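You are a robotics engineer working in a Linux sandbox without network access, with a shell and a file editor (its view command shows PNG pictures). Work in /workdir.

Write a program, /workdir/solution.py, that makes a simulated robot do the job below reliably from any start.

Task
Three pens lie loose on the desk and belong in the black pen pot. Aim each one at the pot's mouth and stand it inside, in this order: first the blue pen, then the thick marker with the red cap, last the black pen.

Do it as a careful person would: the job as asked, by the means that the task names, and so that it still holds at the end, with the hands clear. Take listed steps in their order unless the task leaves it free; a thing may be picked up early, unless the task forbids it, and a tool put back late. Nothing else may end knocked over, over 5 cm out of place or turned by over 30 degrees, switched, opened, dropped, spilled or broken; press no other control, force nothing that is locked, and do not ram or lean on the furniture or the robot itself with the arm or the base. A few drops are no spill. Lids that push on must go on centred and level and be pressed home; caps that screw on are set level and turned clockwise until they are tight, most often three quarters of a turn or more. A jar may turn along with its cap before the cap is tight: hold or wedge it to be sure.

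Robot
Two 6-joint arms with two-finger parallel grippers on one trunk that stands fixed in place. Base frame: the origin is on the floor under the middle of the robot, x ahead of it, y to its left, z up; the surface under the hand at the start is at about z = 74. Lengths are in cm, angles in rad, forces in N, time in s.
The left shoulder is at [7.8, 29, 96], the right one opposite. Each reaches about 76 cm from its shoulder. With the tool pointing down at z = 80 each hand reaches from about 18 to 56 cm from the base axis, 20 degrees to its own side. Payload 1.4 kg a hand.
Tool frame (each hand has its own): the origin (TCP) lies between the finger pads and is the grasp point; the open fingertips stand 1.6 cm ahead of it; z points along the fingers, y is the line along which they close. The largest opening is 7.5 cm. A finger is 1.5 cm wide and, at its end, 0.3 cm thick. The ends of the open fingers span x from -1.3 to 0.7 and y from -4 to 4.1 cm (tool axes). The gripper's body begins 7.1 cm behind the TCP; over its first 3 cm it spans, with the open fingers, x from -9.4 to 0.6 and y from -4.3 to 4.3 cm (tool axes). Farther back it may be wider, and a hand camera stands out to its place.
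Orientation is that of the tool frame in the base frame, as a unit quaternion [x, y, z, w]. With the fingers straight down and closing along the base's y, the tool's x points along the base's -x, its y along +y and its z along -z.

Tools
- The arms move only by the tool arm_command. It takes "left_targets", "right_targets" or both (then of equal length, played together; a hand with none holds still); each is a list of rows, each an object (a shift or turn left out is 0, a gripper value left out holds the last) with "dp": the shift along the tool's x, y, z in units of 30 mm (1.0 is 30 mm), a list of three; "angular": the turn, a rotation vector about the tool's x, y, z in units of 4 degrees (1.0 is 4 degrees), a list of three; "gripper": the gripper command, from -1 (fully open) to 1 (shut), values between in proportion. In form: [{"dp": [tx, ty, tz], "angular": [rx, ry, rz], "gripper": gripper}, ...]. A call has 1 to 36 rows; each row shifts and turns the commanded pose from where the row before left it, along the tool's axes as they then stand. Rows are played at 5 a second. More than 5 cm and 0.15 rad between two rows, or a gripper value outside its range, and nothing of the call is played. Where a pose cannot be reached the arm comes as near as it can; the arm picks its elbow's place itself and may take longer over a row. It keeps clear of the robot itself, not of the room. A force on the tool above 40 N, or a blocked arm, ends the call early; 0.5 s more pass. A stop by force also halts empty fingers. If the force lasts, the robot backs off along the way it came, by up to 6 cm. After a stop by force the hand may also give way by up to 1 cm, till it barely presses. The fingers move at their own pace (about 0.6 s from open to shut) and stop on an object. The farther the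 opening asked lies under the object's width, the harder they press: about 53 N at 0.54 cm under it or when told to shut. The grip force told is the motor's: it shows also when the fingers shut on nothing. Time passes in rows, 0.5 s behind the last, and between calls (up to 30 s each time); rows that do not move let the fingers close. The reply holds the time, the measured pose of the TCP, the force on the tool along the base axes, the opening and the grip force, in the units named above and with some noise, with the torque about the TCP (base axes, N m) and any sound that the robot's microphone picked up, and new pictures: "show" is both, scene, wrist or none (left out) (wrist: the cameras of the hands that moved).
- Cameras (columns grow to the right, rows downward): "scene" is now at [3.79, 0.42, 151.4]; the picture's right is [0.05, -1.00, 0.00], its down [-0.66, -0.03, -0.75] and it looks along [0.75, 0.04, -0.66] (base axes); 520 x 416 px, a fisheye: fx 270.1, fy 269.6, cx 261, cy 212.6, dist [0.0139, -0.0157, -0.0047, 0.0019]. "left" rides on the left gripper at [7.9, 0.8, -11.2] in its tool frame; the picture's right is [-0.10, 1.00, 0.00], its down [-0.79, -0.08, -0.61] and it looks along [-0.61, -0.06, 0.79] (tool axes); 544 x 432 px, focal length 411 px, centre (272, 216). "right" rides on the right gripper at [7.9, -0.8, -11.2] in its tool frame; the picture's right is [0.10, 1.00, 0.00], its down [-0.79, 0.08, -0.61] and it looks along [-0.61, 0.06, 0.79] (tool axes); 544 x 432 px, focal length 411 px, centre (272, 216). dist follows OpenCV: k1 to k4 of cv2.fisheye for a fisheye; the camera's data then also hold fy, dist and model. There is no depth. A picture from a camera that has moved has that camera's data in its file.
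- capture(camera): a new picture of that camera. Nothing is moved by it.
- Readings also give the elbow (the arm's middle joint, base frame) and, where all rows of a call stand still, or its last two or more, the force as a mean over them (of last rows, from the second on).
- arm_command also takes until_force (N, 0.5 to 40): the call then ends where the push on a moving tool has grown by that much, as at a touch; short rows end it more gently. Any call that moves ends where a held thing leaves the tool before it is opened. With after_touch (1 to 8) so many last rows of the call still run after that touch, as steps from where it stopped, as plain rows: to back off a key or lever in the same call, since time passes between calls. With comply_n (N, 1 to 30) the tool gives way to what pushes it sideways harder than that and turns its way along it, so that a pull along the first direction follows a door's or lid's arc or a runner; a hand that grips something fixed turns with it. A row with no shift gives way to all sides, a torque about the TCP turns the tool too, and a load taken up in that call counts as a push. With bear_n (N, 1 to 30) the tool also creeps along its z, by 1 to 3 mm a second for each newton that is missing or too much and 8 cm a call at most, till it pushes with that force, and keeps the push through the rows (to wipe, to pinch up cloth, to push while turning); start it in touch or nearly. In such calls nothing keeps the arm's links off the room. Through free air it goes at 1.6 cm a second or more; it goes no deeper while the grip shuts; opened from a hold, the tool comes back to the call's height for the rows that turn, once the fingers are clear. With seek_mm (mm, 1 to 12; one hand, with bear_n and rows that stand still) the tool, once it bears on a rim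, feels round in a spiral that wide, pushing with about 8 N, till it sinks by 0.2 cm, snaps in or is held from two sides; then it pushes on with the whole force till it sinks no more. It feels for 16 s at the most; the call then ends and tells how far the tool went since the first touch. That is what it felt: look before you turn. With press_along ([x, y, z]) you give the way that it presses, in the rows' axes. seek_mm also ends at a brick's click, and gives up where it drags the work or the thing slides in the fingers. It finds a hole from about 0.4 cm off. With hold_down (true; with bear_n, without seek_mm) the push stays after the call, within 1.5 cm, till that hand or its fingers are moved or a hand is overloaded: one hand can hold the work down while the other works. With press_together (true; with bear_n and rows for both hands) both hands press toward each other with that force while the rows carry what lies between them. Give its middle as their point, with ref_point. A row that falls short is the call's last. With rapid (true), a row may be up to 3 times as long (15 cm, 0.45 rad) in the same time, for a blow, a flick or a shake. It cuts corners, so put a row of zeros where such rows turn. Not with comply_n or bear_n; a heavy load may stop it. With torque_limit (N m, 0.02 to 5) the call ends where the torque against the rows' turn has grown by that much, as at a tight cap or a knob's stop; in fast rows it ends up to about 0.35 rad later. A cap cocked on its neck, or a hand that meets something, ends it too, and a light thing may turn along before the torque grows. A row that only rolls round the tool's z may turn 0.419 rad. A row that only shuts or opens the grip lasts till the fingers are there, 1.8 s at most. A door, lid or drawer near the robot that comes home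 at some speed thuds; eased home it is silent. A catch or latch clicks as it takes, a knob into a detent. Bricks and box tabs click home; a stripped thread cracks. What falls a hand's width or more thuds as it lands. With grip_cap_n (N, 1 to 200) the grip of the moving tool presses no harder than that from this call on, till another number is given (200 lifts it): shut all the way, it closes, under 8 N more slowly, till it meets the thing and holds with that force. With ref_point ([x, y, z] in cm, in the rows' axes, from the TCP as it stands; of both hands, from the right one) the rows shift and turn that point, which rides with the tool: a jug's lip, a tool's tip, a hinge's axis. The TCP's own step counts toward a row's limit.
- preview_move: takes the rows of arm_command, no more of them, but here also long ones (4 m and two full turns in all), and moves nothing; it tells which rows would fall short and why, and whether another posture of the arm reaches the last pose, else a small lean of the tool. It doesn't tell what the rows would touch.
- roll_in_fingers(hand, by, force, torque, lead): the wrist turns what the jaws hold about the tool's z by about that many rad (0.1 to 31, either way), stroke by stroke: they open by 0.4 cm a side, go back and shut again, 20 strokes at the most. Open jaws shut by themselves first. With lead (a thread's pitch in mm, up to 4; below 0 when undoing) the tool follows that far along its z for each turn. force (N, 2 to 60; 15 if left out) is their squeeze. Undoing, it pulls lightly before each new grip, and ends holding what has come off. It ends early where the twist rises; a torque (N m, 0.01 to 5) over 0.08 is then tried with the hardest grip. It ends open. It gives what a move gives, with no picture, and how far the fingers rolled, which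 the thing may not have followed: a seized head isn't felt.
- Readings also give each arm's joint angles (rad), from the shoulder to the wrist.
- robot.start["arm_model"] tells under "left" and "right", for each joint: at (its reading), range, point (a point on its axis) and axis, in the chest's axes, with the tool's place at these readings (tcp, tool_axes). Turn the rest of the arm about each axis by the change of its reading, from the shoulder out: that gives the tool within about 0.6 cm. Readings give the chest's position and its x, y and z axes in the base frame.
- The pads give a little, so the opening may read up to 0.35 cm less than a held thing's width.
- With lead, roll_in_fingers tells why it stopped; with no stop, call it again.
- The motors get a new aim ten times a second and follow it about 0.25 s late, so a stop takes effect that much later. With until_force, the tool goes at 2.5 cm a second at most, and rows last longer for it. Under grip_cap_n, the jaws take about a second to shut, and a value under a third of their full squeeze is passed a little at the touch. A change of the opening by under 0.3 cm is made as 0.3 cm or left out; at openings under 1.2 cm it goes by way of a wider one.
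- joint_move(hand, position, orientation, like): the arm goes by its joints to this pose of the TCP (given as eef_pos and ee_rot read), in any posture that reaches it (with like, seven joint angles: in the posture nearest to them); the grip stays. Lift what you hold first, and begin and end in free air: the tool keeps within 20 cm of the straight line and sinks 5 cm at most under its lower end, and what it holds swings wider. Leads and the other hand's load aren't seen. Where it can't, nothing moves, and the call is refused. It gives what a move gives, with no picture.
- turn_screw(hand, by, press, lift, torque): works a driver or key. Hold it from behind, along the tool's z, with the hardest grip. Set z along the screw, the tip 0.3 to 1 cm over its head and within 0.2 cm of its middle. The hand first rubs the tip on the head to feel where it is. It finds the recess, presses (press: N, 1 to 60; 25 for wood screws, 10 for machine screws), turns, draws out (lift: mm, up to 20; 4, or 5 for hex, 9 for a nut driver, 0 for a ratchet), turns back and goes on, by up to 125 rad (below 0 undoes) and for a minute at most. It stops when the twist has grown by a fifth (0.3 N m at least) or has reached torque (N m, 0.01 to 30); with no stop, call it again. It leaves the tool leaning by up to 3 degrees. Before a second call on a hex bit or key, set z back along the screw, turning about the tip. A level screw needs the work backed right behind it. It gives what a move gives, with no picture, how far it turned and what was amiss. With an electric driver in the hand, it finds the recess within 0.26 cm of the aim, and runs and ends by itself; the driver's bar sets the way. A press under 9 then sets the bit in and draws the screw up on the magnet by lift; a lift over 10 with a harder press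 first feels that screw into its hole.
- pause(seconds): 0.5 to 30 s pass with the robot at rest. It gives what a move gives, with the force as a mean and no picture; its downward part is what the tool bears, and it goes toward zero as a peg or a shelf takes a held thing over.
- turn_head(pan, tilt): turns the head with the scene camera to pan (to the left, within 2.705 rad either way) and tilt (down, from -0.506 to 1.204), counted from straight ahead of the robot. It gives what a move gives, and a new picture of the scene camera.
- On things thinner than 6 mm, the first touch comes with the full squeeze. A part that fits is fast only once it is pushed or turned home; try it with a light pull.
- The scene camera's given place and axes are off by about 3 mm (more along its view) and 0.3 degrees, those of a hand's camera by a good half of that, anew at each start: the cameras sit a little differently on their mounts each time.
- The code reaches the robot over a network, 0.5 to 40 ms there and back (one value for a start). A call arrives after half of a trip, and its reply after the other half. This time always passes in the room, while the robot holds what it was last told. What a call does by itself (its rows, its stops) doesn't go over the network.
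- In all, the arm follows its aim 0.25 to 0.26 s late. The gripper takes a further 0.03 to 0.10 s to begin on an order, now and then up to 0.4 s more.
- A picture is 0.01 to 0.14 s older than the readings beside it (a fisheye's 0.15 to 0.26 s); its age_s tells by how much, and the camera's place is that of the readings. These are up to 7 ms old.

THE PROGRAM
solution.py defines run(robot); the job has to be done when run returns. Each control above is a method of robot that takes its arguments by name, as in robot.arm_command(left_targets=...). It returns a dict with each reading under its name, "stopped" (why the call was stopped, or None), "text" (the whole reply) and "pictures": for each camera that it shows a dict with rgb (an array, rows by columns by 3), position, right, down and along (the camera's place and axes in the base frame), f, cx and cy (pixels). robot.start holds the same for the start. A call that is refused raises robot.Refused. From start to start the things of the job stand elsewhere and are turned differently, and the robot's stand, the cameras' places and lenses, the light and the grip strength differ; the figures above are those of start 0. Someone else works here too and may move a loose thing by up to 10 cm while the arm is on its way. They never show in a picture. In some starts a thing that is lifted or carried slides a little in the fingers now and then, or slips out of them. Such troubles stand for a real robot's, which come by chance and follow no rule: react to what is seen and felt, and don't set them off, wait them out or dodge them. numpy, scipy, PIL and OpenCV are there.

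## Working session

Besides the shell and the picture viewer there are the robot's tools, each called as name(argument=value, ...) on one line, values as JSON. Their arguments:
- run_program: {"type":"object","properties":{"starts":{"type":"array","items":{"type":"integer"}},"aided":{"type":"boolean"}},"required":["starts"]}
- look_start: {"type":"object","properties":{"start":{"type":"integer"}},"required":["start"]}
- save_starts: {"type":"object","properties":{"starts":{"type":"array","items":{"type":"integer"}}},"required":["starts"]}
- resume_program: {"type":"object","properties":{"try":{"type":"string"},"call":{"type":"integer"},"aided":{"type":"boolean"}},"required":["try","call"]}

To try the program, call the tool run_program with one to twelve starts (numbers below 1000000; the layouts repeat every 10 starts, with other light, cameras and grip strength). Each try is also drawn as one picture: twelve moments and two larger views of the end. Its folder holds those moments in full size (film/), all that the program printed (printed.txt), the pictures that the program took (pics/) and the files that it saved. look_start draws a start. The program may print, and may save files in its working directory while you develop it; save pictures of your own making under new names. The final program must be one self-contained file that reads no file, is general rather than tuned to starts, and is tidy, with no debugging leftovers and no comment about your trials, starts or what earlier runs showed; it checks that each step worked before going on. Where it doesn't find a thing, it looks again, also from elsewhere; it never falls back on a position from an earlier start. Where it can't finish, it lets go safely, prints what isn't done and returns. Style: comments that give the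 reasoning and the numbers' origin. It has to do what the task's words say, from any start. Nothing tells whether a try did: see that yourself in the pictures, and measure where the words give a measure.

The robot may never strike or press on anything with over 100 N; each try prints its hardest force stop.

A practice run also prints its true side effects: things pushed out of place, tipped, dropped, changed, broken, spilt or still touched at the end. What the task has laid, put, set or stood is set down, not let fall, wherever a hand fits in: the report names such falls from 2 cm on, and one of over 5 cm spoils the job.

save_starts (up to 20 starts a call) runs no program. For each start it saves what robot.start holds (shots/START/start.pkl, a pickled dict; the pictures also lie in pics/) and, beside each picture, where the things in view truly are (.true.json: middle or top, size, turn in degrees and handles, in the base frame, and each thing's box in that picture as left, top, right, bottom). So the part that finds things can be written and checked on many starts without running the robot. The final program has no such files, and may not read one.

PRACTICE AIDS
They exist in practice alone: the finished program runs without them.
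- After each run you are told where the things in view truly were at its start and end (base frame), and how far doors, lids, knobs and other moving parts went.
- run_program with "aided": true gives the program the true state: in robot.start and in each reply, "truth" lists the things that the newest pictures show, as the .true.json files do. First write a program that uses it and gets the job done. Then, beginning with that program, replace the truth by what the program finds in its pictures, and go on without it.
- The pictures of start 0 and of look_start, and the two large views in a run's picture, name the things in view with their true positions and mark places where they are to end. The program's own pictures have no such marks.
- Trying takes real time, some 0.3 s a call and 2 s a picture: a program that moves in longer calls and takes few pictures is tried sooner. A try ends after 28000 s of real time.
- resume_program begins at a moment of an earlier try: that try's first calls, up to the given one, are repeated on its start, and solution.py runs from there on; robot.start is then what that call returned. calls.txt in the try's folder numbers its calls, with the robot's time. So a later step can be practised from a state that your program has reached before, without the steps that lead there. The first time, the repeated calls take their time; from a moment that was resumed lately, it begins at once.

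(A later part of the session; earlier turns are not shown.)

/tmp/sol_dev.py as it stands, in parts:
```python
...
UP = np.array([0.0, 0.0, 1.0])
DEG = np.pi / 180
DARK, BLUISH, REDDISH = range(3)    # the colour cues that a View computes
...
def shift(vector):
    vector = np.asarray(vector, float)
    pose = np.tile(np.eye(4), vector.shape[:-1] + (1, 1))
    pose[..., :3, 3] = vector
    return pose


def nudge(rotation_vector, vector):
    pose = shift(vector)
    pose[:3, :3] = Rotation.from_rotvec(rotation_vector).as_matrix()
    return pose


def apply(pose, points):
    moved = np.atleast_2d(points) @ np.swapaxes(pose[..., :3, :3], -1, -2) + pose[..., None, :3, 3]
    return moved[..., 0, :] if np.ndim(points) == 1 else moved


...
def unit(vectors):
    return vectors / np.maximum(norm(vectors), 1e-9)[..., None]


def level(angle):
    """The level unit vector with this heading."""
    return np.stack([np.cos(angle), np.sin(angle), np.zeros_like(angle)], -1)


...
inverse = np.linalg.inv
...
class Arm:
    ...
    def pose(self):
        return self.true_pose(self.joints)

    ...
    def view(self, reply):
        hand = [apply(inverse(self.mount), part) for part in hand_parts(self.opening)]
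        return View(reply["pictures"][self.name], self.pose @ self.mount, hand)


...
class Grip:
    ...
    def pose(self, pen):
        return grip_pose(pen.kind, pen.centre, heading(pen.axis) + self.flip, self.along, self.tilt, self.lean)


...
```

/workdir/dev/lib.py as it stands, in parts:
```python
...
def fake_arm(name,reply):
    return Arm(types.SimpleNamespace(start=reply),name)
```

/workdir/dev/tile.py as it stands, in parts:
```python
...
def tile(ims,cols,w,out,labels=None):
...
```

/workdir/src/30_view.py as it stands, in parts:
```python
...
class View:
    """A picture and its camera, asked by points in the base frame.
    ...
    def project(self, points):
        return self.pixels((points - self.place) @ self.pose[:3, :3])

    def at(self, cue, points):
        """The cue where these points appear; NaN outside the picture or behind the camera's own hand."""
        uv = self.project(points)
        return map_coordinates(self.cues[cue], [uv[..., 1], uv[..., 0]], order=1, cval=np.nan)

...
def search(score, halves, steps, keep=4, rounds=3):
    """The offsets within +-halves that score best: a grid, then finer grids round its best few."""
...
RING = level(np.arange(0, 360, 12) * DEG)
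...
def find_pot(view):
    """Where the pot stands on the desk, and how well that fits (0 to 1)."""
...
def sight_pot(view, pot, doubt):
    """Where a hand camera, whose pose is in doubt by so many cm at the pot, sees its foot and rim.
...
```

```bash
cd /workdir && cat src/50_plan.py src/60_job.py
```

```text
# ------------------------------------------------------------------ planning
# A pen is gripped across, with its long end toward the tool's +x, the camera's side.
# Raising the wrist then stands it up, and leaves the hand beside the pot's mouth rather
# than over it, which the arm could not reach. A cost of about 1 is a tight fit.

FINGER_GAP = 1.0    # room between each open finger and the pen
LOOK_HEIGHTS = (8.0, 3.5)
HOVER = 3.0         # the pen's foot above the rim while it is aimed


def overhead(arm, poses, height):
    """Poses this much higher; past 3.5 cm they also draw in, as the arm reaches less far up there."""
    inward = -level(heading(poses[..., :3, 3] - arm.shoulder))
    return shift(height * UP + 0.35 * max(height - 3.5, 0) * inward) @ poses


def grip_pose(kind, centre, bearing, along, tilt, lean):
    """The tool at a lying pen, its lowest fingertip corner on the desk.

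    The tool's x has this bearing; it grips `along` from the pen's middle, tilted along the pen and leaning across.
    """
    tip_height = 0.7 * np.abs(np.sin(tilt)) + kind.radius * np.abs(np.sin(lean))
    depth = 1.6 - (kind.radius - tip_height) / (np.cos(tilt) * np.cos(lean))    # where the pen crosses the tool's z
    return (shift(centre + np.asarray(along)[..., None] * level(bearing)) @ turn("z", bearing + np.pi)
            @ turn("y", np.pi) @ turn("x", lean) @ turn("y", tilt) @ shift(-np.asarray(depth)[..., None] * UP))


def desk_cost(room, arm, kind, poses):
    """How tight it is to come down to these poses at the desk."""
    path = np.stack([poses] + [overhead(arm, poses, height) for height in LOOK_HEIGHTS])
    slack = arm.solve(path)[1].min(0)
    cost = np.where(slack > 0.03, 1.5 * short_of(slack, 0.2), np.inf)
    ok = np.isfinite(cost)
    if ok.any():
        spheres = hand_spheres(arm, 2 * (kind.radius + FINGER_GAP))
        pot, other, desk = (gap.min(0) for gap in room.gaps(path[:, ok], spheres, kind))
        cost[ok] += 6 * short_of(pot, 2.5) + 4 * short_of(other, 1.2) + 8 * short_of(desk, 3.5)
    return cost


@dataclass
class Grip:
    arm: Arm
    flip: float     # the tool's x against the pen's axis: 0 or pi
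    along: float
    tilt: float
    lean: float
    cost: float

    def pose(self, pen):
        return grip_pose(pen.kind, pen.centre, heading(pen.axis) + self.flip, self.along, self.tilt, self.lean)


def plan_grip(room, arms, pen, for_pot):
    """The best grip: at one end and fit for standing the pen up, or else anywhere, just to move it."""
    end = pen.kind.length / 2 - pen.kind.hold
    # Leaning lifts one fingertip off the desk, so the thin pens allow less of it.
    leans = span(20 if pen.kind is MARKER else 10, 5) * DEG
    if for_pot:     # tilted by 15 degrees, the fingers later slope up and away from the rim
        flip, along, tilt, lean = grid((0, np.pi), (-end,), np.arange(5, 21, 5) * DEG, leans)
        wish = 0.3 * ((tilt - 15 * DEG) / (10 * DEG)) ** 2
    else:
        flip, along, tilt, lean = grid((0, np.pi), span(end, end / 2), np.arange(-40, 21, 5) * DEG, leans)
        wish = 0.3 * (tilt / (30 * DEG)) ** 2 + 0.15 * (along / end) ** 2
    wish = wish + (lean / leans[-1]) ** 2
    poses = grip_pose(pen.kind, pen.centre, heading(pen.axis) + flip, along, tilt, lean)
    grips = []
    for arm in arms:
        cost = wish + desk_cost(room, arm, pen.kind, poses)
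        i = np.argmin(cost)
        grips.append(Grip(arm, flip[i], along[i], tilt[i], lean[i], cost[i]))
    return min(grips, key=lambda grip: grip.cost)


def held_frame(held):
    """In the tool's frame: a frame at the held pen's middle, with x toward its end on the camera's side."""
    x = held.axis * np.sign(held.axis[0])
    y = unit(np.array([0.0, 1.0, 0.0]) - x[1] * x)
    frame = shift(held.centre)
    frame[:3, :3] = np.c_[x, y, np.cross(x, y)]
    return frame


def plan_lay_down(room, arm, next_arms):
    """The tool's pose for laying the held pen on free desk, where it is easy to grip for the pot."""
    kind = arm.held.kind
    x, y, bearing = grid(np.arange(26, 58, 3), span(28, 4), np.arange(0, 360, 20) * DEG)
    centres = np.c_[x, y, np.full_like(x, DESK_Z + kind.radius)]
    points = centres[:, None] + span(7, 3.5)[:, None] * level(bearing)[:, None]
    free = np.min([room.map.at(room.map.from_any, points)]
                  + [from_pen(points, pen) for pen in room.lying.values()], axis=(0, 2))
    keep = free > min(3.0, 0.7 * free.max())
    centres, bearing, free = centres[keep], bearing[keep], free[keep]
    poses = shift(centres) @ turn("z", bearing + np.pi) @ turn("y", np.pi) @ inverse(held_frame(arm.held))
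    regrip = np.min([desk_cost(room, other, kind,
                               grip_pose(kind, centres, bearing + flip, kind.hold - kind.length / 2, 15 * DEG, 0.0))
                     + 0.3 * (other is not arm) for other in next_arms for flip in (0, np.pi)], axis=0)
    # A pen may roll a little when it is let go, so it should lie 8 cm from the desk's edge and from other things.
    cost = (desk_cost(room, arm, kind, poses) + np.minimum(regrip, 20) + 2 * short_of(free, 8.0)
            + 0.15 * norm(arm.solve(poses)[0] - arm.joints))
    if not np.isfinite(cost).any():
        raise Setback("there is no free place to lay the pen down")
    return poses[np.argmin(cost)]


@dataclass
class Entry:
    """A straight way into the pot."""
    foot: np.ndarray    # where it meets the pot's floor
    bearing: float      # where the fingers point, and the pen's top leans
    lean: float
    cost: float

    @property
    def down(self):
        return -np.cos(self.lean) * UP - np.sin(self.lean) * level(self.bearing)

    def pose(self, held, height):
        """The tool's pose with the held pen on this line, its foot so high above the floor."""
        return upright_pose(held, self.foot - self.down * height / np.cos(self.lean), self.bearing, self.lean)


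def upright_pose(held, foot, bearing, lean):
    return (shift(foot) @ turn("z", bearing) @ turn("y", np.pi / 2 + lean)
            @ shift([-held.kind.length / 2, 0, 0]) @ inverse(held_frame(held)))


def plan_entry(room, arm, held):
    """The way into the pot that keeps farthest from its wall and from the pens already there.

    The pen leans a little away from the hand, so that once let go it rests on the far rim, clear of the fingers.
    """
    depth = RIM_Z - FLOOR_Z
    x, y, swing, lean = grid(span(2.4, 0.4), span(2.4, 0.4), np.arange(-15, 46, 15) * DEG, np.array([4, 8, 13, 20]) * DEG)
    bearing = heading(room.pot - arm.shoulder) + arm.side * swing
    heights = np.linspace(0, depth + 4.5, 10)
    line = (np.c_[room.pot[0] + x, room.pot[1] + y, np.full_like(x, FLOOR_Z)][:, None]
            + heights[:, None] * (UP + np.tan(lean)[:, None] * level(bearing))[:, None])
    wall = POT_RADIUS - POT_WALL - held.kind.radius - norm(line[..., :2] - room.pot[:2])
    # Coming in from the side leaves the head's view of the pot open.
    cost = (4 * short_of(wall[:, np.argmin(abs(heights - depth))], 2.0) + 2 * short_of(wall[:, 0], 1.5)
            + 0.1 * ((swing - 20 * DEG) / (20 * DEG)) ** 2 + 0.1 * ((lean - 8 * DEG) / (5 * DEG)) ** 2
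            + 0.01 * (x ** 2 + y ** 2))
    for pen in room.standing.values():
        cost += 2 * short_of(from_pen(line, pen).min(1) - held.kind.radius, 1.2)
    low, high = (upright_pose(held, line[:, i], bearing, lean) for i in (0, -1))
    slack = np.minimum(arm.solve(low)[1], arm.solve(high)[1])
    cost = np.where(slack > 0.03, cost + 1.5 * short_of(slack, 0.2), np.inf)
    best = np.argsort(cost)[:800]
    pot, other, desk = room.gaps(low[best], hand_spheres(arm, 2 * held.kind.radius + 1.0))
    cost = cost[best] + 4 * short_of(pot, 1.2) + 2 * short_of(other, 1.2) + 8 * short_of(desk, 3.0)
    i = best[np.argmin(cost)]
    return Entry(line[i, 0], bearing[i], lean[i], cost.min())


def plan_view(room, arm, target, swing, dip, distance, roll):
    """A posture whose camera looks at the target from about this side (degrees) and distance."""
    more = np.stack(grid(span(45, 15), span(15, 7.5), span(12, 4), span(45, 15)))
    cost = np.sum((more / [[25], [10], [6], [30]]) ** 2, axis=0)
    swing, dip, distance, roll = more + [[swing], [dip], [distance], [roll]]
    # The target goes 9 degrees above the picture's middle, where the fingers hide nothing.
    poses = (shift(target) @ turn("z", heading(target - arm.shoulder) + arm.side * swing * DEG)
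             @ turn("y", np.pi / 2 + dip * DEG) @ shift(-distance[:, None] * UP)
             @ turn("z", np.pi / 2 + arm.side * roll * DEG) @ turn("x", -9 * DEG) @ inverse(arm.mount))
    q, slack = arm.solve(poses)
    cost[(slack < 0.08) | (poses[:, 2, 3] < RIM_Z + 7)] = np.inf    # above the tops of pens in the pot
    if not np.isfinite(cost).any():
        raise Setback(f"the {arm.name} hand can't look there")
    return q[np.argmin(cost)]


def plan_route(room, arm, goal):
    """Postures from here to the goal: straight if that is clear by 3 cm, else over the top."""
    spheres = hand_spheres(arm, arm.opening)
    if arm.held:
        spheres = np.r_[spheres, np.c_[arm.held.points(), np.full(9, arm.held.kind.radius)]]

    def raised(q, height):
        higher, slack = arm.solve(overhead(arm, arm.true_pose(q), height))
        return higher if slack > 0 else q - [0, height / 50, 0, 0, 0, 0]    # the hand is some 50 cm from the shoulder

    routes = []
    for first, second in itertools.product((0, 6, 12, 18), repeat=2):
        route = [arm.joints] + [raised(q, h) for q, h in ((arm.joints, first), (goal, second)) if h] + [goal]
        poses = arm.true_pose(between(route, 12))
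        lowest = (apply(poses, spheres[:, :3])[..., 2] - spheres[:, 3]).min(-1) - DESK_Z
        gap = np.min([*room.gaps(poses, spheres), lowest], axis=0)
        routes.append((30 * max(min(3.0, gap[0], gap[-1]) - gap.min(), 0) + first + second, route))
    return min(routes, key=lambda item: item[0])[1]


# ------------------------------------------------------------------- the job

HEAD_TILT = 0.98    # puts the middle of the desk in the middle of the head's picture
GRIP_FORCE = 30     # N; ample for 20 g, and it holds a pen against the light push on the pot's floor
PEN_FOUND, POT_FOUND = 0.45, 0.45   # matches; a plain view gives 0.6 to 0.9, clutter under 0.4

# How large the arm's errors are expected to be: the wrist joints account for the 2 to 6 degrees.
ERROR_SPREAD = np.r_[np.array([2, 1.5, 1.5, 5, 2, 3]) * DEG, 1.5, 1.5, 1.5]


class Job:
    def __init__(self, robot):
        self.robot = robot
        self.arms = [Arm(robot, "right"), Arm(robot, "left")]
        self.room = Room()
        self.sightings = {arm: [] for arm in self.arms}

    # -- moving about

    def travel(self, arm, goal, pace=1.0):
        if np.abs(goal - arm.joints).max() > 0.03:
            arm.follow(plan_route(self.room, arm, goal) if self.room.map else [arm.joints, goal], pace)

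    def park(self, arm, x=26.0, aside=32.0):
        """High in front of its shoulder, the hand is out of the head's view and the other hand's way."""
        self.travel(arm, arm.solve(shift([x, -aside * arm.side, 100]) @ turn("y", np.pi - 0.15))[0])
        if not arm.held and arm.opening < MAX_OPENING - 0.3:
            arm.set_opening(MAX_OPENING)

    def touch_down(self, arm, target, down, before, beyond):
        """Feel along a line for the ground that is expected at the target. Returns how far past the target it was.

        Friction drowns a light touch in the force reading. But the arm is soft, about 5 N for each cm
        that it is held back, so a touch shows as the tool staying behind its aim: 0.45 cm are some 2.5 N.
        """
        arm.glide(shift(-before * down) @ target)
        behind = 0.0
        for _ in range(int((before + beyond) / 0.35) + 6):
            off = arm.pose[:3, 3] - target[:3, 3]
            if behind > 0.45 or off @ down > beyond:
                break
            arm.play([shift(0.35 * down - 0.5 * (off - (off @ down) * down)) @ arm.aim])
            gone = (arm.pose[:3, 3] - target[:3, 3] - off) @ down
            behind = behind + 0.35 - gone if gone < 0.25 else 0.0
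        return (arm.pose[:3, 3] - target[:3, 3]) @ down

    # -- looking

    def head_view(self):
        return View(self.robot.capture(camera="scene")["pictures"]["scene"])

    def note_pot(self, view):
        """Update the pot's place from the head's view. Returns whether it was found."""
        room = self.room
        pot, score = find_pot(view)
        if score < POT_FOUND:
            return False
        if room.pot is None or norm(pot - room.pot) > 0.4:
            room.standing = {kind: pen.moved(shift(pot - room.pot)) for kind, pen in room.standing.items()}
            room.pot = pot
        return True

    def survey(self):
        """Find the pot and the loose pens with the head, with the hands drawn back further if need be."""
        room = self.room
        for x in (26.0, 21.0, 30.0):
            for arm in self.arms:
                self.park(arm, x)
            view = self.head_view()
            if self.note_pot(view):
                break
        else:
            raise Setback("the pot is not to be seen")
        desk = DeskMap(view)
        pens = [find_pen(view, kind, desk) for kind in ORDER if kind not in room.standing]
        room.lying = {pen.kind: pen for pen in pens if pen.score > PEN_FOUND}
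        desk.apart_from(room.pot, room.lying.values())
        room.map = desk

    def seek_pen(self, kind):
        """Look over the desk with the hands, from the sides, for a pen that the head does not see."""
        for arm in self.arms:
            self.calibrate(arm)
            for ahead, aside in ((6, 0), (-14, 10), (4, 22)):
                target = self.room.pot + [ahead, -aside * arm.side, 0]
                self.travel(arm, plan_view(self.room, arm, target, 20, 55, 44, 0))
                pen = find_pen(arm.look(), kind, self.room.map)
                if pen.score > PEN_FOUND:
                    self.park(arm)
                    self.room.lying[kind] = pen
                    self.room.map.apart_from(self.room.pot, self.room.lying.values())
                    return pen
            self.park(arm)
        raise Setback(f"the {kind.name} is not to be seen")

    def sight(self, arm):
        """Look at the pot with this hand and with the head, and fit the arm's errors so that they agree.

        Returns both views.
        """
        arm.command([{}], show="both")
        head = View(arm.reply["pictures"]["scene"])
        pot_seen = self.note_pot(head)
        sightings = self.sightings[arm]
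        seen, score = sight_pot(arm.view(arm.reply), self.room.pot, 2.0 if len(sightings) > 1 else 4.0)
        if score > 0.35:
            sightings.append((arm.joints, self.room.pot + np.array([FOOT_RISE, RIM_RISE]), seen))

            def misfit(error):
                rows = [error / ERROR_SPREAD]
                for q, points, local in sightings:
                    expected = apply(inverse(arm.true_pose(q, error) @ arm.mount), points)
                    # Directions are good to a pixel or two (0.003 rad), distances to about 0.4 cm.
                    rows += [(unit(expected) - unit(local)).ravel() / 0.003, (norm(expected) - norm(local)) / 0.4]
                return np.concatenate(rows)

            arm.error = least_squares(misfit, arm.error, loss="soft_l1", f_scale=2, x_scale=ERROR_SPREAD).x
        return head, arm.view(arm.reply)

    def calibrate(self, arm):
        """Three looks at the pot, with the wrist turned very differently, tell the joints' offsets apart."""
        for side in ((-20, 60, 33, 40), (0, 50, 33, -50), (45, 50, 38, -10), (20, 45, 40, 20), (-30, 50, 38, 0)):
            if len(self.sightings[arm]) >= 3:
                return
            self.travel(arm, plan_view(self.room, arm, self.room.pot + 2 * UP, *side))
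            self.sight(arm)

    # -- handling a pen

    def pick(self, grip, pen):
        arm, kind = grip.arm, pen.kind
        self.travel(arm, arm.solve(overhead(arm, grip.pose(pen), LOOK_HEIGHTS[0]))[0])
        # The hand's own camera guides the way down: from two heights, and again while the pen seems to shift.
        for step in range(4):
            found = refine_pen(arm.look(), pen, 2.5 if step == 0 else 1.2, (12 if step == 0 else 6) * DEG, unseen=0.4)
            if found.score < PEN_FOUND:
                raise Setback(f"the {kind.name} is no longer where it was seen")
            moved, pen = norm(found.centre - pen.centre), found
            if step and moved < 0.6:
                break
            if step == 0:
                arm.set_opening(2 * (kind.radius + FINGER_GAP))
            arm.glide(overhead(arm, grip.pose(pen), LOOK_HEIGHTS[1]))
        past = self.touch_down(arm, grip.pose(pen), -UP, 1.0, 2.0)
        if abs(past) > 1.8:
            raise Setback(f"the fingertips did not meet the desk beside the {kind.name}")
        arm.set_opening(0.0, grip_cap_n=GRIP_FORCE)
        self.check_grip(arm, kind)
        # The fingers have centred the pen, and it is as high above their tips as it was planned.
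        slid = (arm.pose[:3, 3] - grip.pose(pen)[:3, 3]) @ pen.axis
        arm.held = pen.moved(inverse(shift(slid * pen.axis) @ grip.pose(pen)))
        self.room.lying.pop(kind, None)
        arm.glide(overhead(arm, arm.pose, 5.0))
        self.check_grip(arm, kind)

    @staticmethod
    def check_grip(arm, kind):
        # The pads give by up to 0.35 cm, and a clip adds up to 0.3 cm.
        if not -0.45 < arm.opening - 2 * kind.radius < 0.5:
            raise Setback(f"the {kind.name} is not in the fingers")

    def lay_down(self, arm, next_arms):
        held = arm.held
        pose = plan_lay_down(self.room, arm, next_arms)
        self.travel(arm, arm.solve(overhead(arm, pose, 4.0))[0], pace=0.8)
        self.check_grip(arm, held.kind)
        self.touch_down(arm, pose, -UP, 1.0, 2.0)
        pen = self.room.lying[held.kind] = held.moved(pose)
        self.let_go(arm, 2 * FINGER_GAP)
        arm.glide(overhead(arm, arm.pose, 6.0))
        return pen

    @staticmethod
    def let_go(arm, play):
        width = 2 * arm.held.kind.radius + play
        arm.held = None
        arm.set_opening(width)

    def find_held(self, views, arm):
        """Where the pen really is in the hand: it may have slid or swung, and the readings are off."""
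        pose, held = arm.pose, arm.held
        frame = held_frame(held)[:3, :3]

        def guesses(t):
            swing = turn("y", t[:, 3])      # about the line between the pads, on which the TCP lies
            return apply(swing, held.centre) + t[:, :3] @ frame.T, apply(swing, held.axis)

        def match(t):
            centres, axes = guesses(t)
            fits = [pen_match(view, held.kind, apply(pose, centres), axes @ pose[:3, :3].T, 0.2) for view in views]
            return np.mean(fits, axis=0) - 0.02 * np.sum((t / [1.5, 1.2, 1.2, 12 * DEG]) ** 2, axis=1)

        best, score = search(match, (2.1, 1.6, 1.6, 16 * DEG), (0.7, 0.4, 0.4, 4 * DEG))
        centres, axes = guesses(best[None])
        return Pen(held.kind, centres[0], axes[0], score)

    def find_standing(self, views, kind):
        """The best fit for this pen between the pot's floor and its mouth, either way up."""
        inner = POT_RADIUS - kind.radius

        def guesses(t, way_up):
            foot = self.room.pot + np.c_[t[:, :2], np.full(len(t), POT_WALL)]
            axes = unit(np.c_[t[:, 2:] - t[:, :2], np.full(len(t), RIM_Z - FLOOR_Z)])
            return foot + kind.length / 2 * axes, way_up * axes

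        def match(t, way_up):
            scores = np.full(len(t), -1.0)
            inside = (norm(t[:, :2]) < inner) & (norm(t[:, 2:]) < inner)
            scores[inside] = np.mean([pen_match(view, kind, *guesses(t[inside], way_up)) for view in views], axis=0)
            return scores

        found = []
        for way_up in (1, -1):
            best, score = search(lambda t: match(t, way_up), [inner] * 4, (0.9, 0.9, 0.5, 0.5))
            centres, axes = guesses(best[None], way_up)
            found.append(Pen(kind, centres[0], axes[0], score))
        return max(found, key=lambda pen: pen.score)

    def watch(self, arm):
        """Bring this hand where it sees the pot from the side, steeply enough to have bare desk behind a pen."""
        self.travel(arm, plan_view(self.room, arm, self.room.pot + 7 * UP, 40, 45, 43, 0))

    def stand(self, arm):
        room, kind = self.room, arm.held.kind
        watcher = self.arms[1 - self.arms.index(arm)]
        self.watch(watcher)
        depth = RIM_Z - FLOOR_Z
        entry = plan_entry(room, arm, arm.held)
        self.travel(arm, arm.solve(entry.pose(arm.held, depth + HOVER + 1.5))[0], pace=0.8)
        for _ in range(5):
            arm.settle(entry.pose(arm.held, depth + HOVER))
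            self.check_grip(arm, kind)
            pot = room.pot
            views = self.sight(watcher)
            if norm(room.pot - pot) > 0.5:
                self.watch(watcher)
                entry = plan_entry(room, arm, arm.held)
                self.travel(arm, arm.solve(entry.pose(arm.held, depth + HOVER + 1.5))[0], pace=0.8)
                continue
            found = self.find_held(views, arm)
            change = norm(found.points(2) - arm.held.points(2)).max()
            arm.held = found
            if change < 0.8:
                break
        arm.glide(entry.pose(arm.held, depth + 1.0))
        arm.glide(entry.pose(arm.held, depth - 3.0))
        self.find_held(self.sight(watcher), arm)
        self.touch_down(arm, entry.pose(arm.held, 0.0), entry.down, 1.2, 1.2)
        self.sight(watcher)
        self.let_go(arm, 1.2)
        arm.glide(shift(3 * UP - 4 * level(entry.bearing)) @ arm.pose)
        self.park(arm)
        views = self.sight(watcher)
        for other in [*room.standing, kind]:
            room.standing[other] = self.find_standing(views, other)

    def put_away(self, kind):
        room = self.room
        self.survey()
        for arm in self.arms[::-1]:
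            if len(self.sightings[arm]) < 3:
                self.calibrate(arm)
                self.park(arm)
        pen = room.lying.get(kind) or self.seek_pen(kind)
        usual = pen.moved(inverse(Grip(None, 0.0, kind.hold - kind.length / 2, 15 * DEG, 0.0, 0.0).pose(pen)))
        able = [arm for arm in self.arms if np.isfinite(plan_entry(room, arm, usual).cost)]
        grip, any_grip = plan_grip(room, able, pen, True), plan_grip(room, self.arms, pen, False)
        if grip.cost > any_grip.cost + 0.8:
            self.pick(any_grip, pen)
            pen = self.lay_down(any_grip.arm, able)
            grip = plan_grip(room, able, pen, True)
            if grip.arm is not any_grip.arm:
                self.park(any_grip.arm)
        self.pick(grip, pen)
        self.stand(grip.arm)

    def recover(self):
        for arm in self.arms:
            if arm.held and arm.opening < 2 * arm.held.kind.radius - 0.45:
                arm.held = None
            if arm.held:
                self.lay_down(arm, self.arms)
            elif arm.pose[2, 3] < DESK_Z + 6:
                arm.set_opening(arm.opening + 1.0)
                arm.glide(overhead(arm, arm.pose, 5.0))

    def run(self):
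        self.robot.turn_head(pan=0.0, tilt=HEAD_TILT)
        for _ in range(8):
            left = [kind for kind in ORDER if kind not in self.room.standing]
            if not left:
                break
            try:
                self.recover()
                self.put_away(left[0])
            except Setback as setback:
                print(f"Trying again: {setback}.")
        for arm in self.arms:
            self.park(arm)


def run(robot):
    Job(robot).run()
```

```bash
cd /workdir && cat dev/build.sh dev/trace.py dev/lib.py dev/gt.py dev/e12.py dev/tile.py
```

```text
cd /workdir; if [ "$1" = final ]; then cat src/*.py > solution.py; else cat src/*.py dev/trace.py > solution.py; fi; python3 -c "import solution"


# ---- development tracing
import pickle as _pk, traceback as _tb
np.set_printoptions(precision=2,suppress=True,linewidth=220)
_LOG=[]; _ST={'t':0,'truth':None,'n':0}
def _fmt(x):
    if isinstance(x,Pen): return f'<{x.kind.name[:5]} {x.centre} {x.axis} s{x.score:.2f}>'
    if isinstance(x,Grip): return f'<grip {x.arm.name} flip{x.flip:.0f} al{x.along:.1f} t{x.tilt/DEG:.0f} l{x.lean/DEG:.0f} c{x.cost:.2f}>'
    if isinstance(x,Entry): return f'<entry {x.foot} b{x.bearing/DEG:.0f} l{x.lean/DEG:.0f} c{x.cost:.2f}>'
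    if isinstance(x,Arm): return f'{x.name}@{x.pose[:3,3]} w{x.opening}'
    if isinstance(x,(tuple,list)): return ' '.join(_fmt(y) for y in x)
    if isinstance(x,np.ndarray): return str(x[:3,3] if x.shape==(4,4) else x.ravel())
    if isinstance(x,(float,np.floating)): return '%.2f'%x
    if isinstance(x,(bool,np.bool_)): return str(x)
    return ''
def _wrap(owner,name,extra=None):
    f=owner[name] if isinstance(owner,dict) else getattr(owner,name)
    def g(*a,**k):
        r=f(*a,**k); print(f"[{_ST['n']} t{_ST['t']:.0f}] {name}",_fmt([x for x in a if isinstance(x,Arm)]),'->',_fmt(r),extra(a,r) if extra else ''); return r
    owner.__setitem__(name,g) if isinstance(owner,dict) else setattr(owner,name,g)
def _true(p):
    T=[t for t in (_ST['truth'] or []) if t['name']==('marker pen' if p.kind is MARKER else 'pen')]
    if not T: return ''
    t=min(T,key=lambda t:norm(t['centre']-p.centre)); return f"| est {p.centre} tilt {np.degrees(np.arcsin(abs(p.axis[2]))):.0f} true-est {t['centre']-p.centre} yaw {t.get('yaw')} tilt {t.get('tilt')} z {t.get('foot_top_z')}"
_G=globals()
for _n in('find_pot','find_pen','plan_grip','plan_entry','plan_lay_down'): _wrap(_G,_n)
_wrap(_G,'sight_pot')
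for _n,_e in(('touch_down',None),('sight',lambda a,r:np.r_[a[1].error[:6]/DEG,a[1].error[6:]]),('pick',lambda a,r:_fmt([a[1].arm,a[1].arm.held])),
   ('find_held',lambda a,r:'was '+_fmt([x.held for x in a if isinstance(x,Arm)])+_true(r.moved([x.pose for x in a if isinstance(x,Arm)][0]))),('find_standing',lambda a,r:_true(r))):
    _wrap(_G if _n in _G else Job if hasattr(Job,_n) else Arm,_n,_e)
_rp=refine_pen
def refine_pen(view,pen,*a,**k):
    r=_rp(view,pen,*a,**k)
    if 'unseen' in k: print(f"[{_ST['n']}] refine",_fmt(r),'moved',r.centre-pen.centre,'%.1f deg'%np.degrees(np.cross(pen.axis,r.axis)[2]))
    return r
class _Rec:
    def __init__(s,r): s._r=r; s.start=r.start; s.Refused=r.Refused
    def __getattr__(s,n):
        def f(**k):
            r=getattr(s._r,n)(**k); _ST['n']+=1; _ST['t']=r.get('t',_ST['t']); _ST['truth']=r.get('truth')
            J=_ST.get('job'); st=None
            if J and r.get('pictures'):
                pk=lambda p:p and (ORDER.index(p.kind),p.centre,p.axis)
                st=dict(err={a.name:a.error for a in J.arms},held={a.name:pk(a.held) for a in J.arms},pot=J.room.pot,standing=[pk(p) for p in J.room.standing.values()],lying=[pk(p) for p in J.room.lying.values()])
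            _LOG.append((n,k,r,st))
            odd=[l for l in r['text'].split('\n') if not l.startswith(('left_','right_','t:','chest','head pan','left joints','right joints','taken'))]
            if odd: print(f"[{_ST['n']} t{_ST['t']:.0f}] TEXT",odd)
            return r
        return f
def run(robot):
    _LOG.append(('start',{},robot.start,None))
    try:
        _ST['job']=Job(_Rec(robot)); _ST['job'].run()
    except Exception: print('CRASH',_tb.format_exc())
    finally:
        _pk.dump(_LOG,open('log.pkl','wb')); print('.\n'*0+' '*2500+'end')
import pickle,types,glob,sys,time,json
sys.path.insert(0,'/workdir/dev')
from tile import tile
import importlib.util
open('/tmp/sol_dev.py','w').write(''.join(open(f).read() for f in sorted(glob.glob('/workdir/src/*.py'))))
sys.path.insert(0,'/tmp')
from sol_dev import *
import sol_dev as S
np.set_printoptions(precision=2,suppress=True,linewidth=190)
def fake_arm(name,reply):
    return Arm(types.SimpleNamespace(start=reply),name)
# true camera pose of a wrist picture from the known things in it (development only)
import sys; sys.path.insert(0,'/workdir/dev')
from kin import *
from scipy.optimize import least_squares
from scipy.ndimage import map_coordinates as mc
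MASK=np.full((432,544),1,np.uint8)
cv2.fillPoly(MASK,[np.array([(0,325),(155,140),(185,150),(185,335),(360,330),(360,140),(390,135),(544,285),(544,432),(0,432)])],0)
def feats(truth,cam):
    # (point, neighbour along the contour, kind, half width): ridges, and edges with dark/red on the side of 'inside'
    F=[]
    for t in truth:
        c=np.array(t['centre'])
        if t['name']=='pen pot':
            for a in np.linspace(0,2*np.pi,40,endpoint=False):
                e=np.array([np.cos(a),np.sin(a),0]); tg=np.array([-e[1],e[0],0])
                F.append((c+3.87*e+[0,0,4.9-.25],tg,'dark',.22))
                v=c+[0,0,-4.9]-cam; v[2]=0
                if e@v<-.5*np.linalg.norm(v) and np.linalg.norm(v)>10: F.append((c+3.98*e+[0,0,-4.9],tg,'edge',-e))
        elif t['name'] in('pen','marker pen'):
            y=np.radians(t['yaw']); u=np.array([np.cos(y),np.sin(y),0]); w=np.array([-u[1],u[0],0])
            if t['name']=='pen':
                for s in np.linspace(-4.5,4.5,15): F.append((c+s*u,u,'dark',.5))
            else:
                for s in np.r_[np.linspace(3,6,8),-6.3,-6.2,-6.1,-6]: F.append((c+s*u,u,'red',.88))
    return F
def solve(p,truth,R0,t0,vis=None):
    im=p['rgb'].astype(np.float32); g=np.log(cv2.GaussianBlur(im[...,:2].mean(2),(0,0),.7)+5); red=-np.log((im[...,0]+5)/(im[...,1]+5))
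    F=feats(truth,t0); X=np.array([f[0] for f in F]); T=np.array([f[1] for f in F])
    cam=lambda x:(Rot.from_rotvec(np.radians(x[:3])).as_matrix()@R0,t0+x[3:]); x=np.zeros(6)
    S=lambda I,uv:mc(I,[uv[...,1]-.5,uv[...,0]-.5],order=1,mode='nearest')
    def score(x,offs):
        uv=proj(p,X,*cam(x)); d=proj(p,X+T*.1,*cam(x))-uv; d/=np.linalg.norm(d,axis=1)[:,None]; n=np.c_[-d[:,1],d[:,0]]
        val=(uv[:,0]>8)&(uv[:,0]<536)&(uv[:,1]>8)&(uv[:,1]<424)&(S(MASK,uv)>0); sc=np.zeros((len(F),len(offs)))
        for i,f in enumerate(F):
            if not val[i]: continue
            P=uv[i]+(offs[:,None]*n[i] if offs.ndim==1 else offs)
            if f[2]=='edge':
                sg=np.sign((proj(p,X[i]+f[3]*.1,*cam(x))[0]-uv[i])@n[i]); sc[i]=S(g,P-1.5*sg*n[i])-S(g,P+1.5*sg*n[i])
            else:
                w=f[3]*411/((X[i]-cam(x)[1])@cam(x)[0][:,2]); I=g if f[2]=='dark' else red
                sc[i]=(S(I,P+(w+1.5)*n[i])+S(I,P-(w+1.5)*n[i])-S(I,P+(w-1.5)*n[i])-S(I,P-(w-1.5)*n[i]))/2
        return uv,n,val,sc
    G=np.array([(a,b) for a in range(-30,31,2) for b in range(-30,31,2)],float); best=None
    for roll in(-3,-1.5,0,1.5,3):
        for dz in (-1,0,1):
            xx=np.r_[R0[:,2]*roll,R0[:,2]*dz]; uv,n,val,sc=score(xx,G); s=sc.sum(0)
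            if best is None or s.max()>best[0]: best=(s.max(),xx,G[s.argmax()])
    x=best[1].copy(); x[:3]+=np.degrees(R0@[best[2][1]/411,-best[2][0]/411,0])*.9
    for rg in(7,5,3,2):
        offs=np.arange(-rg,rg+.01,.2); uv,n,val,sc=score(x,offs); val&=sc.max(1)>.15; tgt=uv+offs[sc.argmax(1)][:,None]*n
        r=least_squares(lambda x:np.r_[((proj(p,X,*cam(x))-tgt)*n).sum(1)[val],x*.1],x,loss='cauchy',f_scale=rg/3); x=r.x
    C=np.linalg.inv(r.jac.T@r.jac)
    if vis is not None:
        o=p['rgb'][...,::-1].copy()
        for q in proj(p,X,*cam(x))[val]: cv2.circle(o,(int(q[0]),int(q[1])),2,(0,255,0),-1)
        vis.append(o)
    return cam(x),(X[val],tgt[val],n[val]),np.median(abs(r.fun)),np.sqrt(np.trace(C[3:,3:]))
if __name__=='__main__':
    L=pickle.load(open(sys.argv[1]+'/log.pkl','rb')); V=[(l[1],l[3]) for l in L if l[0]=='cal']; vis=[]; O=[]
    truth=[l for l in L if l[0]=='head'][0][3]['truth']
    for h,r in V:
        p=r['pictures'][h]; Rc=np.c_[p['right'],p['down'],p['along']]; t,R=pose(r,h)
        (R2,t2),obs,e,sd=solve(p,truth,Rc,p['position'],vis); dR=R2@Rc.T; dt=t2+dR@(t-p['position'])-t
        print(h[0],joints(r,h),'rot w',np.degrees(rotv(dR)),'rot t',np.degrees(rotv(dR))@R,'tcp w',dt,'n %d e %.2f sd %.2f'%(len(obs[0]),e,sd)); O.append((h,r,obs,e,sd))
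    pickle.dump(O,open(sys.argv[1]+'/obs.pkl','wb'))
    from tile import tile; tile(vis,6,260,'/workdir/dev/t.png')
from lib import *
for s in range(20,30):
    L=pickle.load(open(f'runs/004_start{s}/log.pkl','rb')); v=View(L[1][2]['pictures']['scene']); pot=find_pot(v)[0]; m=DeskMap(v)
    ps=[find_pen(v,k,m) for k in ORDER]; M=np.zeros(v.cues.shape[1:],np.uint8); uv=v.project(ps[2].points(2)).astype(int); cv2.line(M,tuple(uv[0]),tuple(uv[1]),1,9); v.cues[:,M>0]=np.nan
    print(s,['%.2f'%p.score for p in ps],'%.2f'%find_pen(v,BLACK,m).score)
    for h in('right','left'):
        V=[r for t,hh,r in L if t=='cal' and hh==h]; a=fake_arm(h,V[0]); J=Job.__new__(Job); J.room=Room(); J.room.pot=pot; J.sightings={a:[]}; J.note_pot=lambda v:True; a.command=lambda *x,**k:None; o=''
        for r in V:
            r['pictures']['scene']=L[1][2]['pictures']['scene']; a.reply=r
            seen,sc=sight_pot(a.view(r),pot,2. if len(J.sightings[a])>1 else 4.); d=apply(a.view(r).pose,seen)-pot-[FOOT_RISE,RIM_RISE]; o+=' %.2f(%.1f,%.1f)'%(sc,*norm(d)); J.sight(a)
        print('  ',h[0],o,np.r_[a.error[:6]/DEG,a.error[6:]])
import sys,cv2,numpy as np,os
def tile(ims,cols,w,out,labels=None):
    T=[]
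    for i,im in enumerate(ims):
        if isinstance(im,str):
            lab=os.path.basename(im)[:-4]; im=cv2.imread(im)
        else: lab=labels[i] if labels else ''
        if not T: h=int(w*im.shape[0]/im.shape[1])
        im=cv2.resize(im,(w,h),interpolation=cv2.INTER_AREA if w<im.shape[1] else cv2.INTER_CUBIC); cv2.putText(im,lab,(3,14),0,0.45,(0,255,255),1); T.append(im)
    while len(T)%cols: T.append(T[0]*0)
    cv2.imwrite(out,np.vstack([np.hstack(T[i:i+cols]) for i in range(0,len(T),cols)]))
if __name__=='__main__': tile(sys.argv[3:],int(sys.argv[1]),int(sys.argv[2]),'/workdir/dev/t.png')
```

View /workdir/start0/pics/000_scene.png

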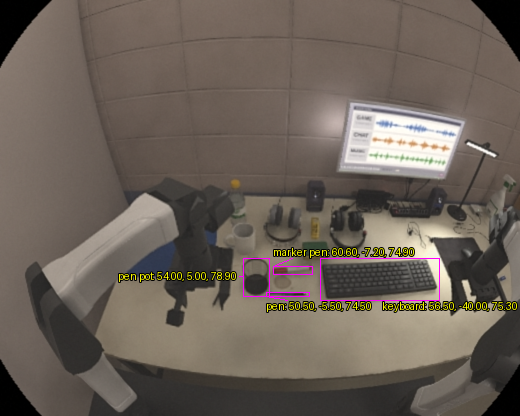

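```bash
cd /workdir && cat > dev/e13.py <<'E'
from lib import *
ims=[]
for s in (20,24,27):
    L=pickle.load(open(f'runs/004_start{s}/log.pkl','rb')); v=View(L[1][2]['pictures']['scene']); pot=find_pot(v)[0]
    V=[r for t,hh,r in L if t=='cal' and hh=='right']; a=fake_arm('right',V[0])
    for r in V:
        a.reply=r; vw=a.view(r)
        seen,sc=sight_pot(vw,pot,4.)
        w=apply(vw.pose,seen)
        c=vw.project(w.mean(0)).astype(int)
        im=np.ascontiguousarray(r['pictures']['right']['rgb'][...,::-1]); im=np.pad(im,((120,120),(120,120),(0,0)))
        k=2
        im=cv2.resize(im[c[1]+20:c[1]+220,c[0]+20:c[0]+220],None,fx=k,fy=k,interpolation=cv2.INTER_CUBIC)
        for p,rr,col in((w[0],4,(0,255,0)),(w[1],3.85,(0,0,255))):
            for q in vw.project(p+rr*RING): cv2.circle(im,tuple(((q+.5-c+100)*k).astype(int)),1,col,-1)
        ims.append(im)
tile(ims,4,400,'dev/t.png')
E
cd /workdir && python3 dev/e13.py
```

```text
(no output)
```

View /workdir/dev/t.png

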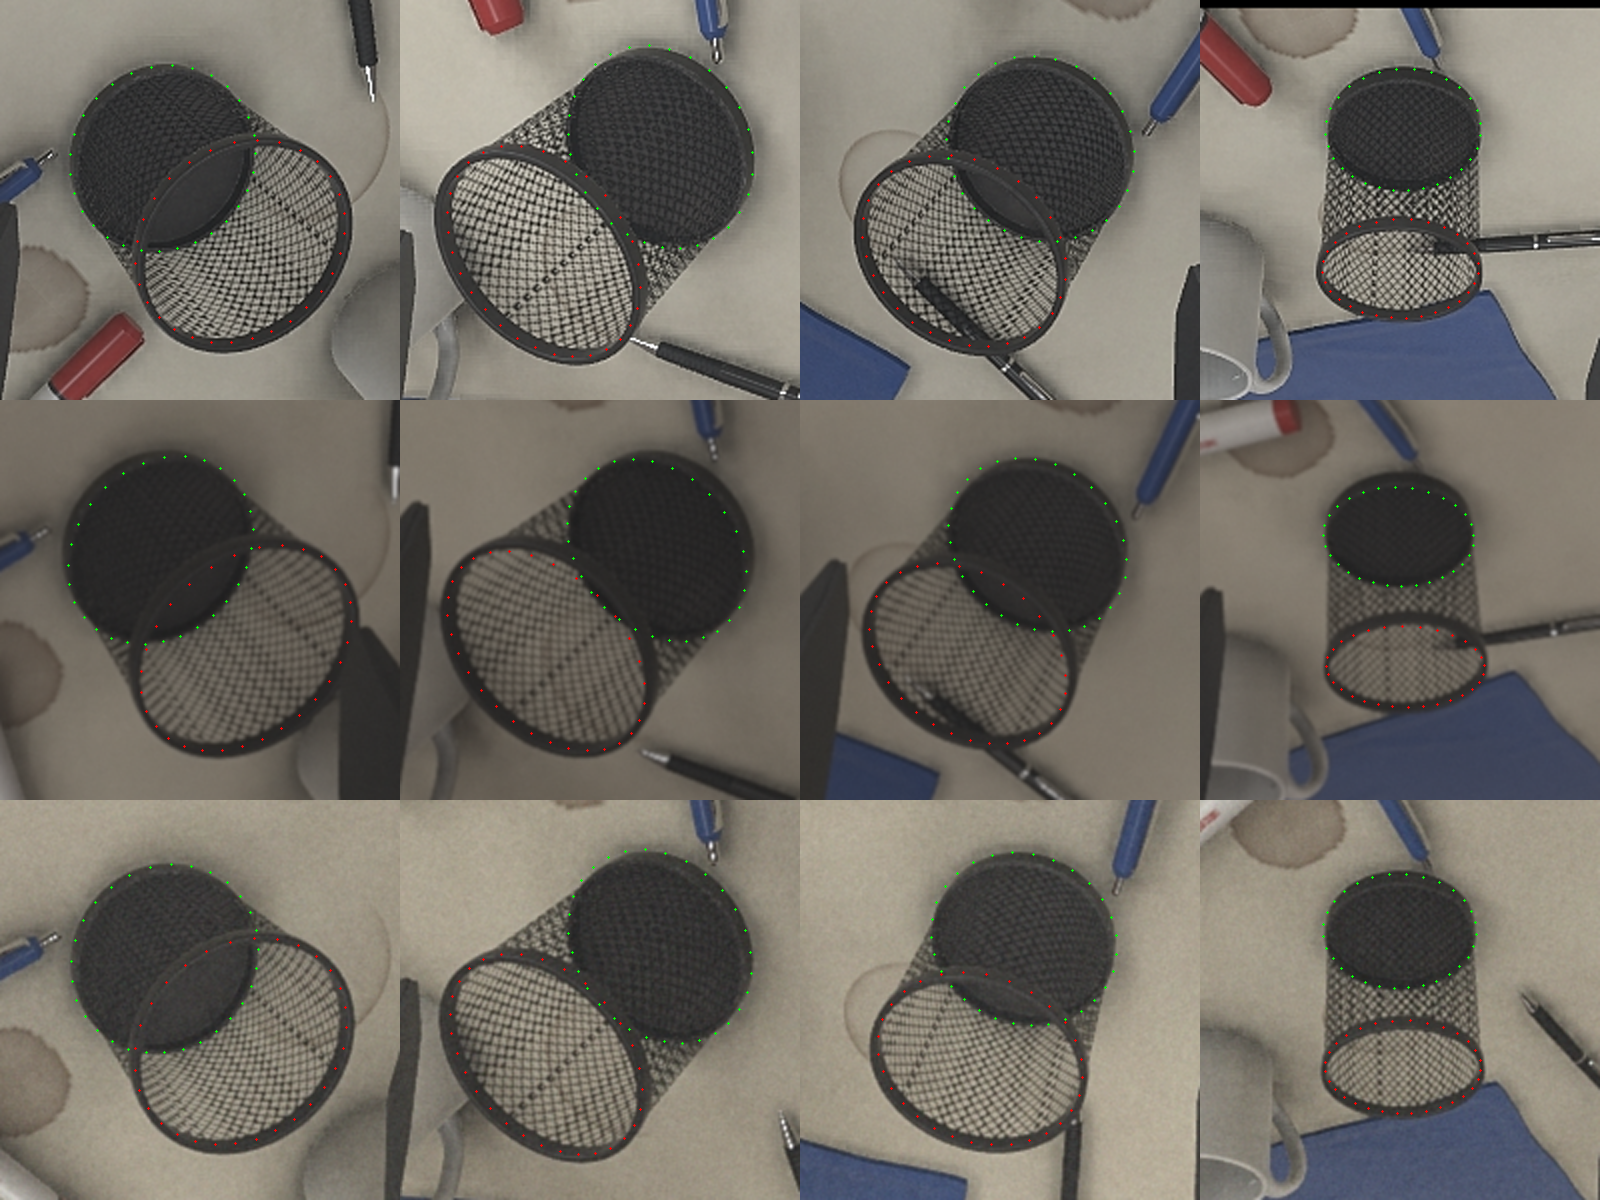

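```bash
cd /workdir && cat > dev/e14.py <<'E'
from lib import *
from scipy.optimize import minimize
RG=level(np.arange(0,360,6)*DEG)
def outline(eye,g):
    hf,hr,w,Rf,Rr=g
    near=(np.sum((eye-4*RG)*RG,1)>0)[:,None]
    P=np.r_[Rf*RG+np.where(near,0,hf)*UP, Rr*RG+np.where(near,9.8-hr,9.8)*UP, (Rr-w)*RG+np.where(near,9.8,9.8-hr)*UP]
    T=np.cross(UP,np.r_[RG,RG,-RG]); return P,unit(np.cross(T,eye-P))
def sc(vw,pose,g):
    P,N=outline(apply(inverse(pose),vw.place),g); d=0.1*N
    return np.nanmean(np.exp(-vw.at(DARK,apply(pose,P+d)))-np.exp(-vw.at(DARK,apply(pose,P-d))))
G=[];ims=[]
for s in range(20,30):
    L=pickle.load(open(f'runs/004_start{s}/log.pkl','rb')); v=View(L[1][2]['pictures']['scene']); pot=find_pot(v)[0]
    for h in('right','left'):
      V=[r for t,hh,r in L if t=='cal' and hh==h]; a=fake_arm(h,V[0])
      for r in V[1::2]:
        a.reply=r; vw=a.view(r); w=apply(vw.pose,sight_pot(vw,pot,4.)[0])
        base=shift(w.mean(0)); ps=lambda t:base@nudge([t[3]/5,t[4]/5,0],t[:3])@shift(-4.9*UP)
        g0=np.array([.9,.5,.3,4,4])
        t,_=search(lambda T:np.array([sc(vw,ps(np.r_[t[:3]@vw.pose[:3,:3].T,t[3:]]),g0) for t in T]),(.3,.3,1.5,.4,.4),(.3,.3,1.5,.4,.4),keep=1,rounds=2)
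        t=np.r_[t[:3]@vw.pose[:3,:3].T,t[3:]]
        o=minimize(lambda x:-sc(vw,ps(x[:5]),np.r_[x[5:],4]),np.r_[t,g0[:4]],method='Powell',options=dict(xtol=1e-2,ftol=1e-4)); G.append(o.x[5:]); print(s,h,o.x,o.fun)
print(np.median(G,0),np.std(G,0))
E
time python3 dev/e14.py
```

```text
20 right [ 0.31  0.21 -0.64 -0.35  0.06  1.2   0.67  0.25  3.99] -84.19099
20 right [ 0.16  0.36 -0.59 -0.2   0.26  1.1   0.65  0.26  3.97] -60.789307
20 left [ 0.48 -0.26 -0.89  0.09  0.15  1.1   0.63  0.27  4.02] -90.61898
20 left [ 0.53 -0.95 -1.23 -0.04  0.1   1.2   0.51  0.29  3.87] -70.793785
21 right [ 1.16  0.74 -1.44  0.25 -0.47  1.11  0.65  0.24  3.98] -62.120968
21 right [ 0.51  0.72 -0.86 -0.   -0.18  1.06  0.64  0.27  3.97] -54.247276
21 left [ 0.37 -0.17 -0.74  0.01  0.09  1.17  0.51  0.32  3.92] -58.676872
21 left [ 0.45 -0.78 -1.1  -0.07  0.27  1.18  0.48  0.28  3.86] -56.89182
22 right [ 0.06  0.06 -0.26 -0.34  0.28  1.25  0.64  0.26  3.95] -71.50945
22 right [ 0.32  0.7  -0.96 -0.06  0.46  0.94  0.64  0.28  4.02] -58.77102
22 left [ 0.31 -0.19 -0.69  0.04  0.24  1.12  0.63  0.22  3.99] -67.25579
22 left [ 0.45 -1.01 -1.18 -0.17  0.14  1.06  0.49  0.31  3.93] -49.31785
23 right [ 0.31  0.13 -0.59  0.01  0.18  1.13  0.69  0.23  3.98] -62.170063
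23 right [ 0.43  0.69 -0.94  0.18  0.31  1.07  0.59  0.29  3.98] -45.692307
23 left [ 0.51 -0.4  -1.06 -0.2   0.03  1.18  0.59  0.28  3.96] -60.61302
23 left [ 0.69 -1.62 -1.54 -0.24 -0.11  1.09  0.57  0.25  3.93] -48.483112
24 right [ 0.25  0.17 -0.93  0.37 -0.39  1.18  0.52  0.29  3.96] -49.301853
24 right [ 0.22  0.38 -0.86  0.17 -0.42  1.1   0.59  0.3   3.93] -38.912865
24 left [ 0.36 -0.21 -0.8   0.08  0.1   1.27  0.6   0.25  3.94] -57.09429
24 left [ 0.41 -0.74 -1.07 -0.03 -0.02  1.3   0.47  0.32  3.82] -46.005337
25 right [ 0.11  0.1  -0.42 -0.26  0.13  1.14  0.63  0.26  3.97] -63.80221
25 right [ 0.14  0.53 -0.77 -0.1   0.2   1.22  0.57  0.3   3.88] -51.190548
25 left [ 0.66 -0.52 -1.2  -0.24 -0.06  1.16  0.64  0.23  3.97] -71.93471
25 left [-0.12  0.03 -0.53  0.66 -0.07  2.04  0.25  0.71  3.85] -42.61732
26 right [ 0.5   0.35 -0.9   0.04 -0.09  1.16  0.62  0.25  3.98] -68.23608
26 right [ 0.57  1.04 -1.22  0.03 -0.14  1.14  0.58  0.3   3.91] -52.431435
26 left [ 0.45 -0.29 -0.91 -0.09  0.02  1.1   0.54  0.28  3.99] -67.95261
26 left [ 0.2  -0.49 -0.72 -0.15  0.14  1.12  0.48  0.32  3.89] -49.882107
27 right [ 0.29  0.23 -0.76 -0.14 -0.06  1.48  0.59  0.28  3.9 ] -70.67886
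27 right [ 0.24  0.5  -0.72 -0.12 -0.04  1.1   0.6   0.28  3.94] -55.05877
27 left [ 0.71 -0.55 -1.36 -0.39 -0.15  1.19  0.57  0.27  3.95] -51.83571
27 left [ 0.71 -1.59 -1.57 -0.35 -0.19  0.83  0.34  0.53  4.  ] -42.6603
28 right [ 0.46  0.28 -1.    0.19 -0.35  1.18  0.64  0.24  3.97] -68.34875
28 right [ 0.82  1.16 -1.34  0.   -0.31  1.05  0.57  0.3   3.95] -43.244682
28 left [ 0.71 -0.62 -1.26 -0.2  -0.3   1.26  0.54  0.29  3.93] -67.69752
28 left [ 0.59 -1.36 -1.34 -0.09 -0.34  0.99  0.55  0.28  3.96] -51.330208
29 right [ 0.78  0.51 -1.27  0.19 -0.3   1.01  0.59  0.29  4.01] -55.72347
29 right [ 0.48  0.77 -1.06  0.01 -0.09  1.27  0.58  0.33  3.85] -47.939194
29 left [ 0.32 -0.16 -0.71  0.09  0.27  1.17  0.64  0.26  3.98] -70.86095
29 left [ 0.31 -0.75 -1.01 -0.14  0.31  1.19  0.53  0.29  3.87] -51.570107
[1.15 0.59 0.28 3.95] [0.18 0.08 0.08 0.05]
real	0m34.291s
user	0m33.577s
sys	0m0.787s
```

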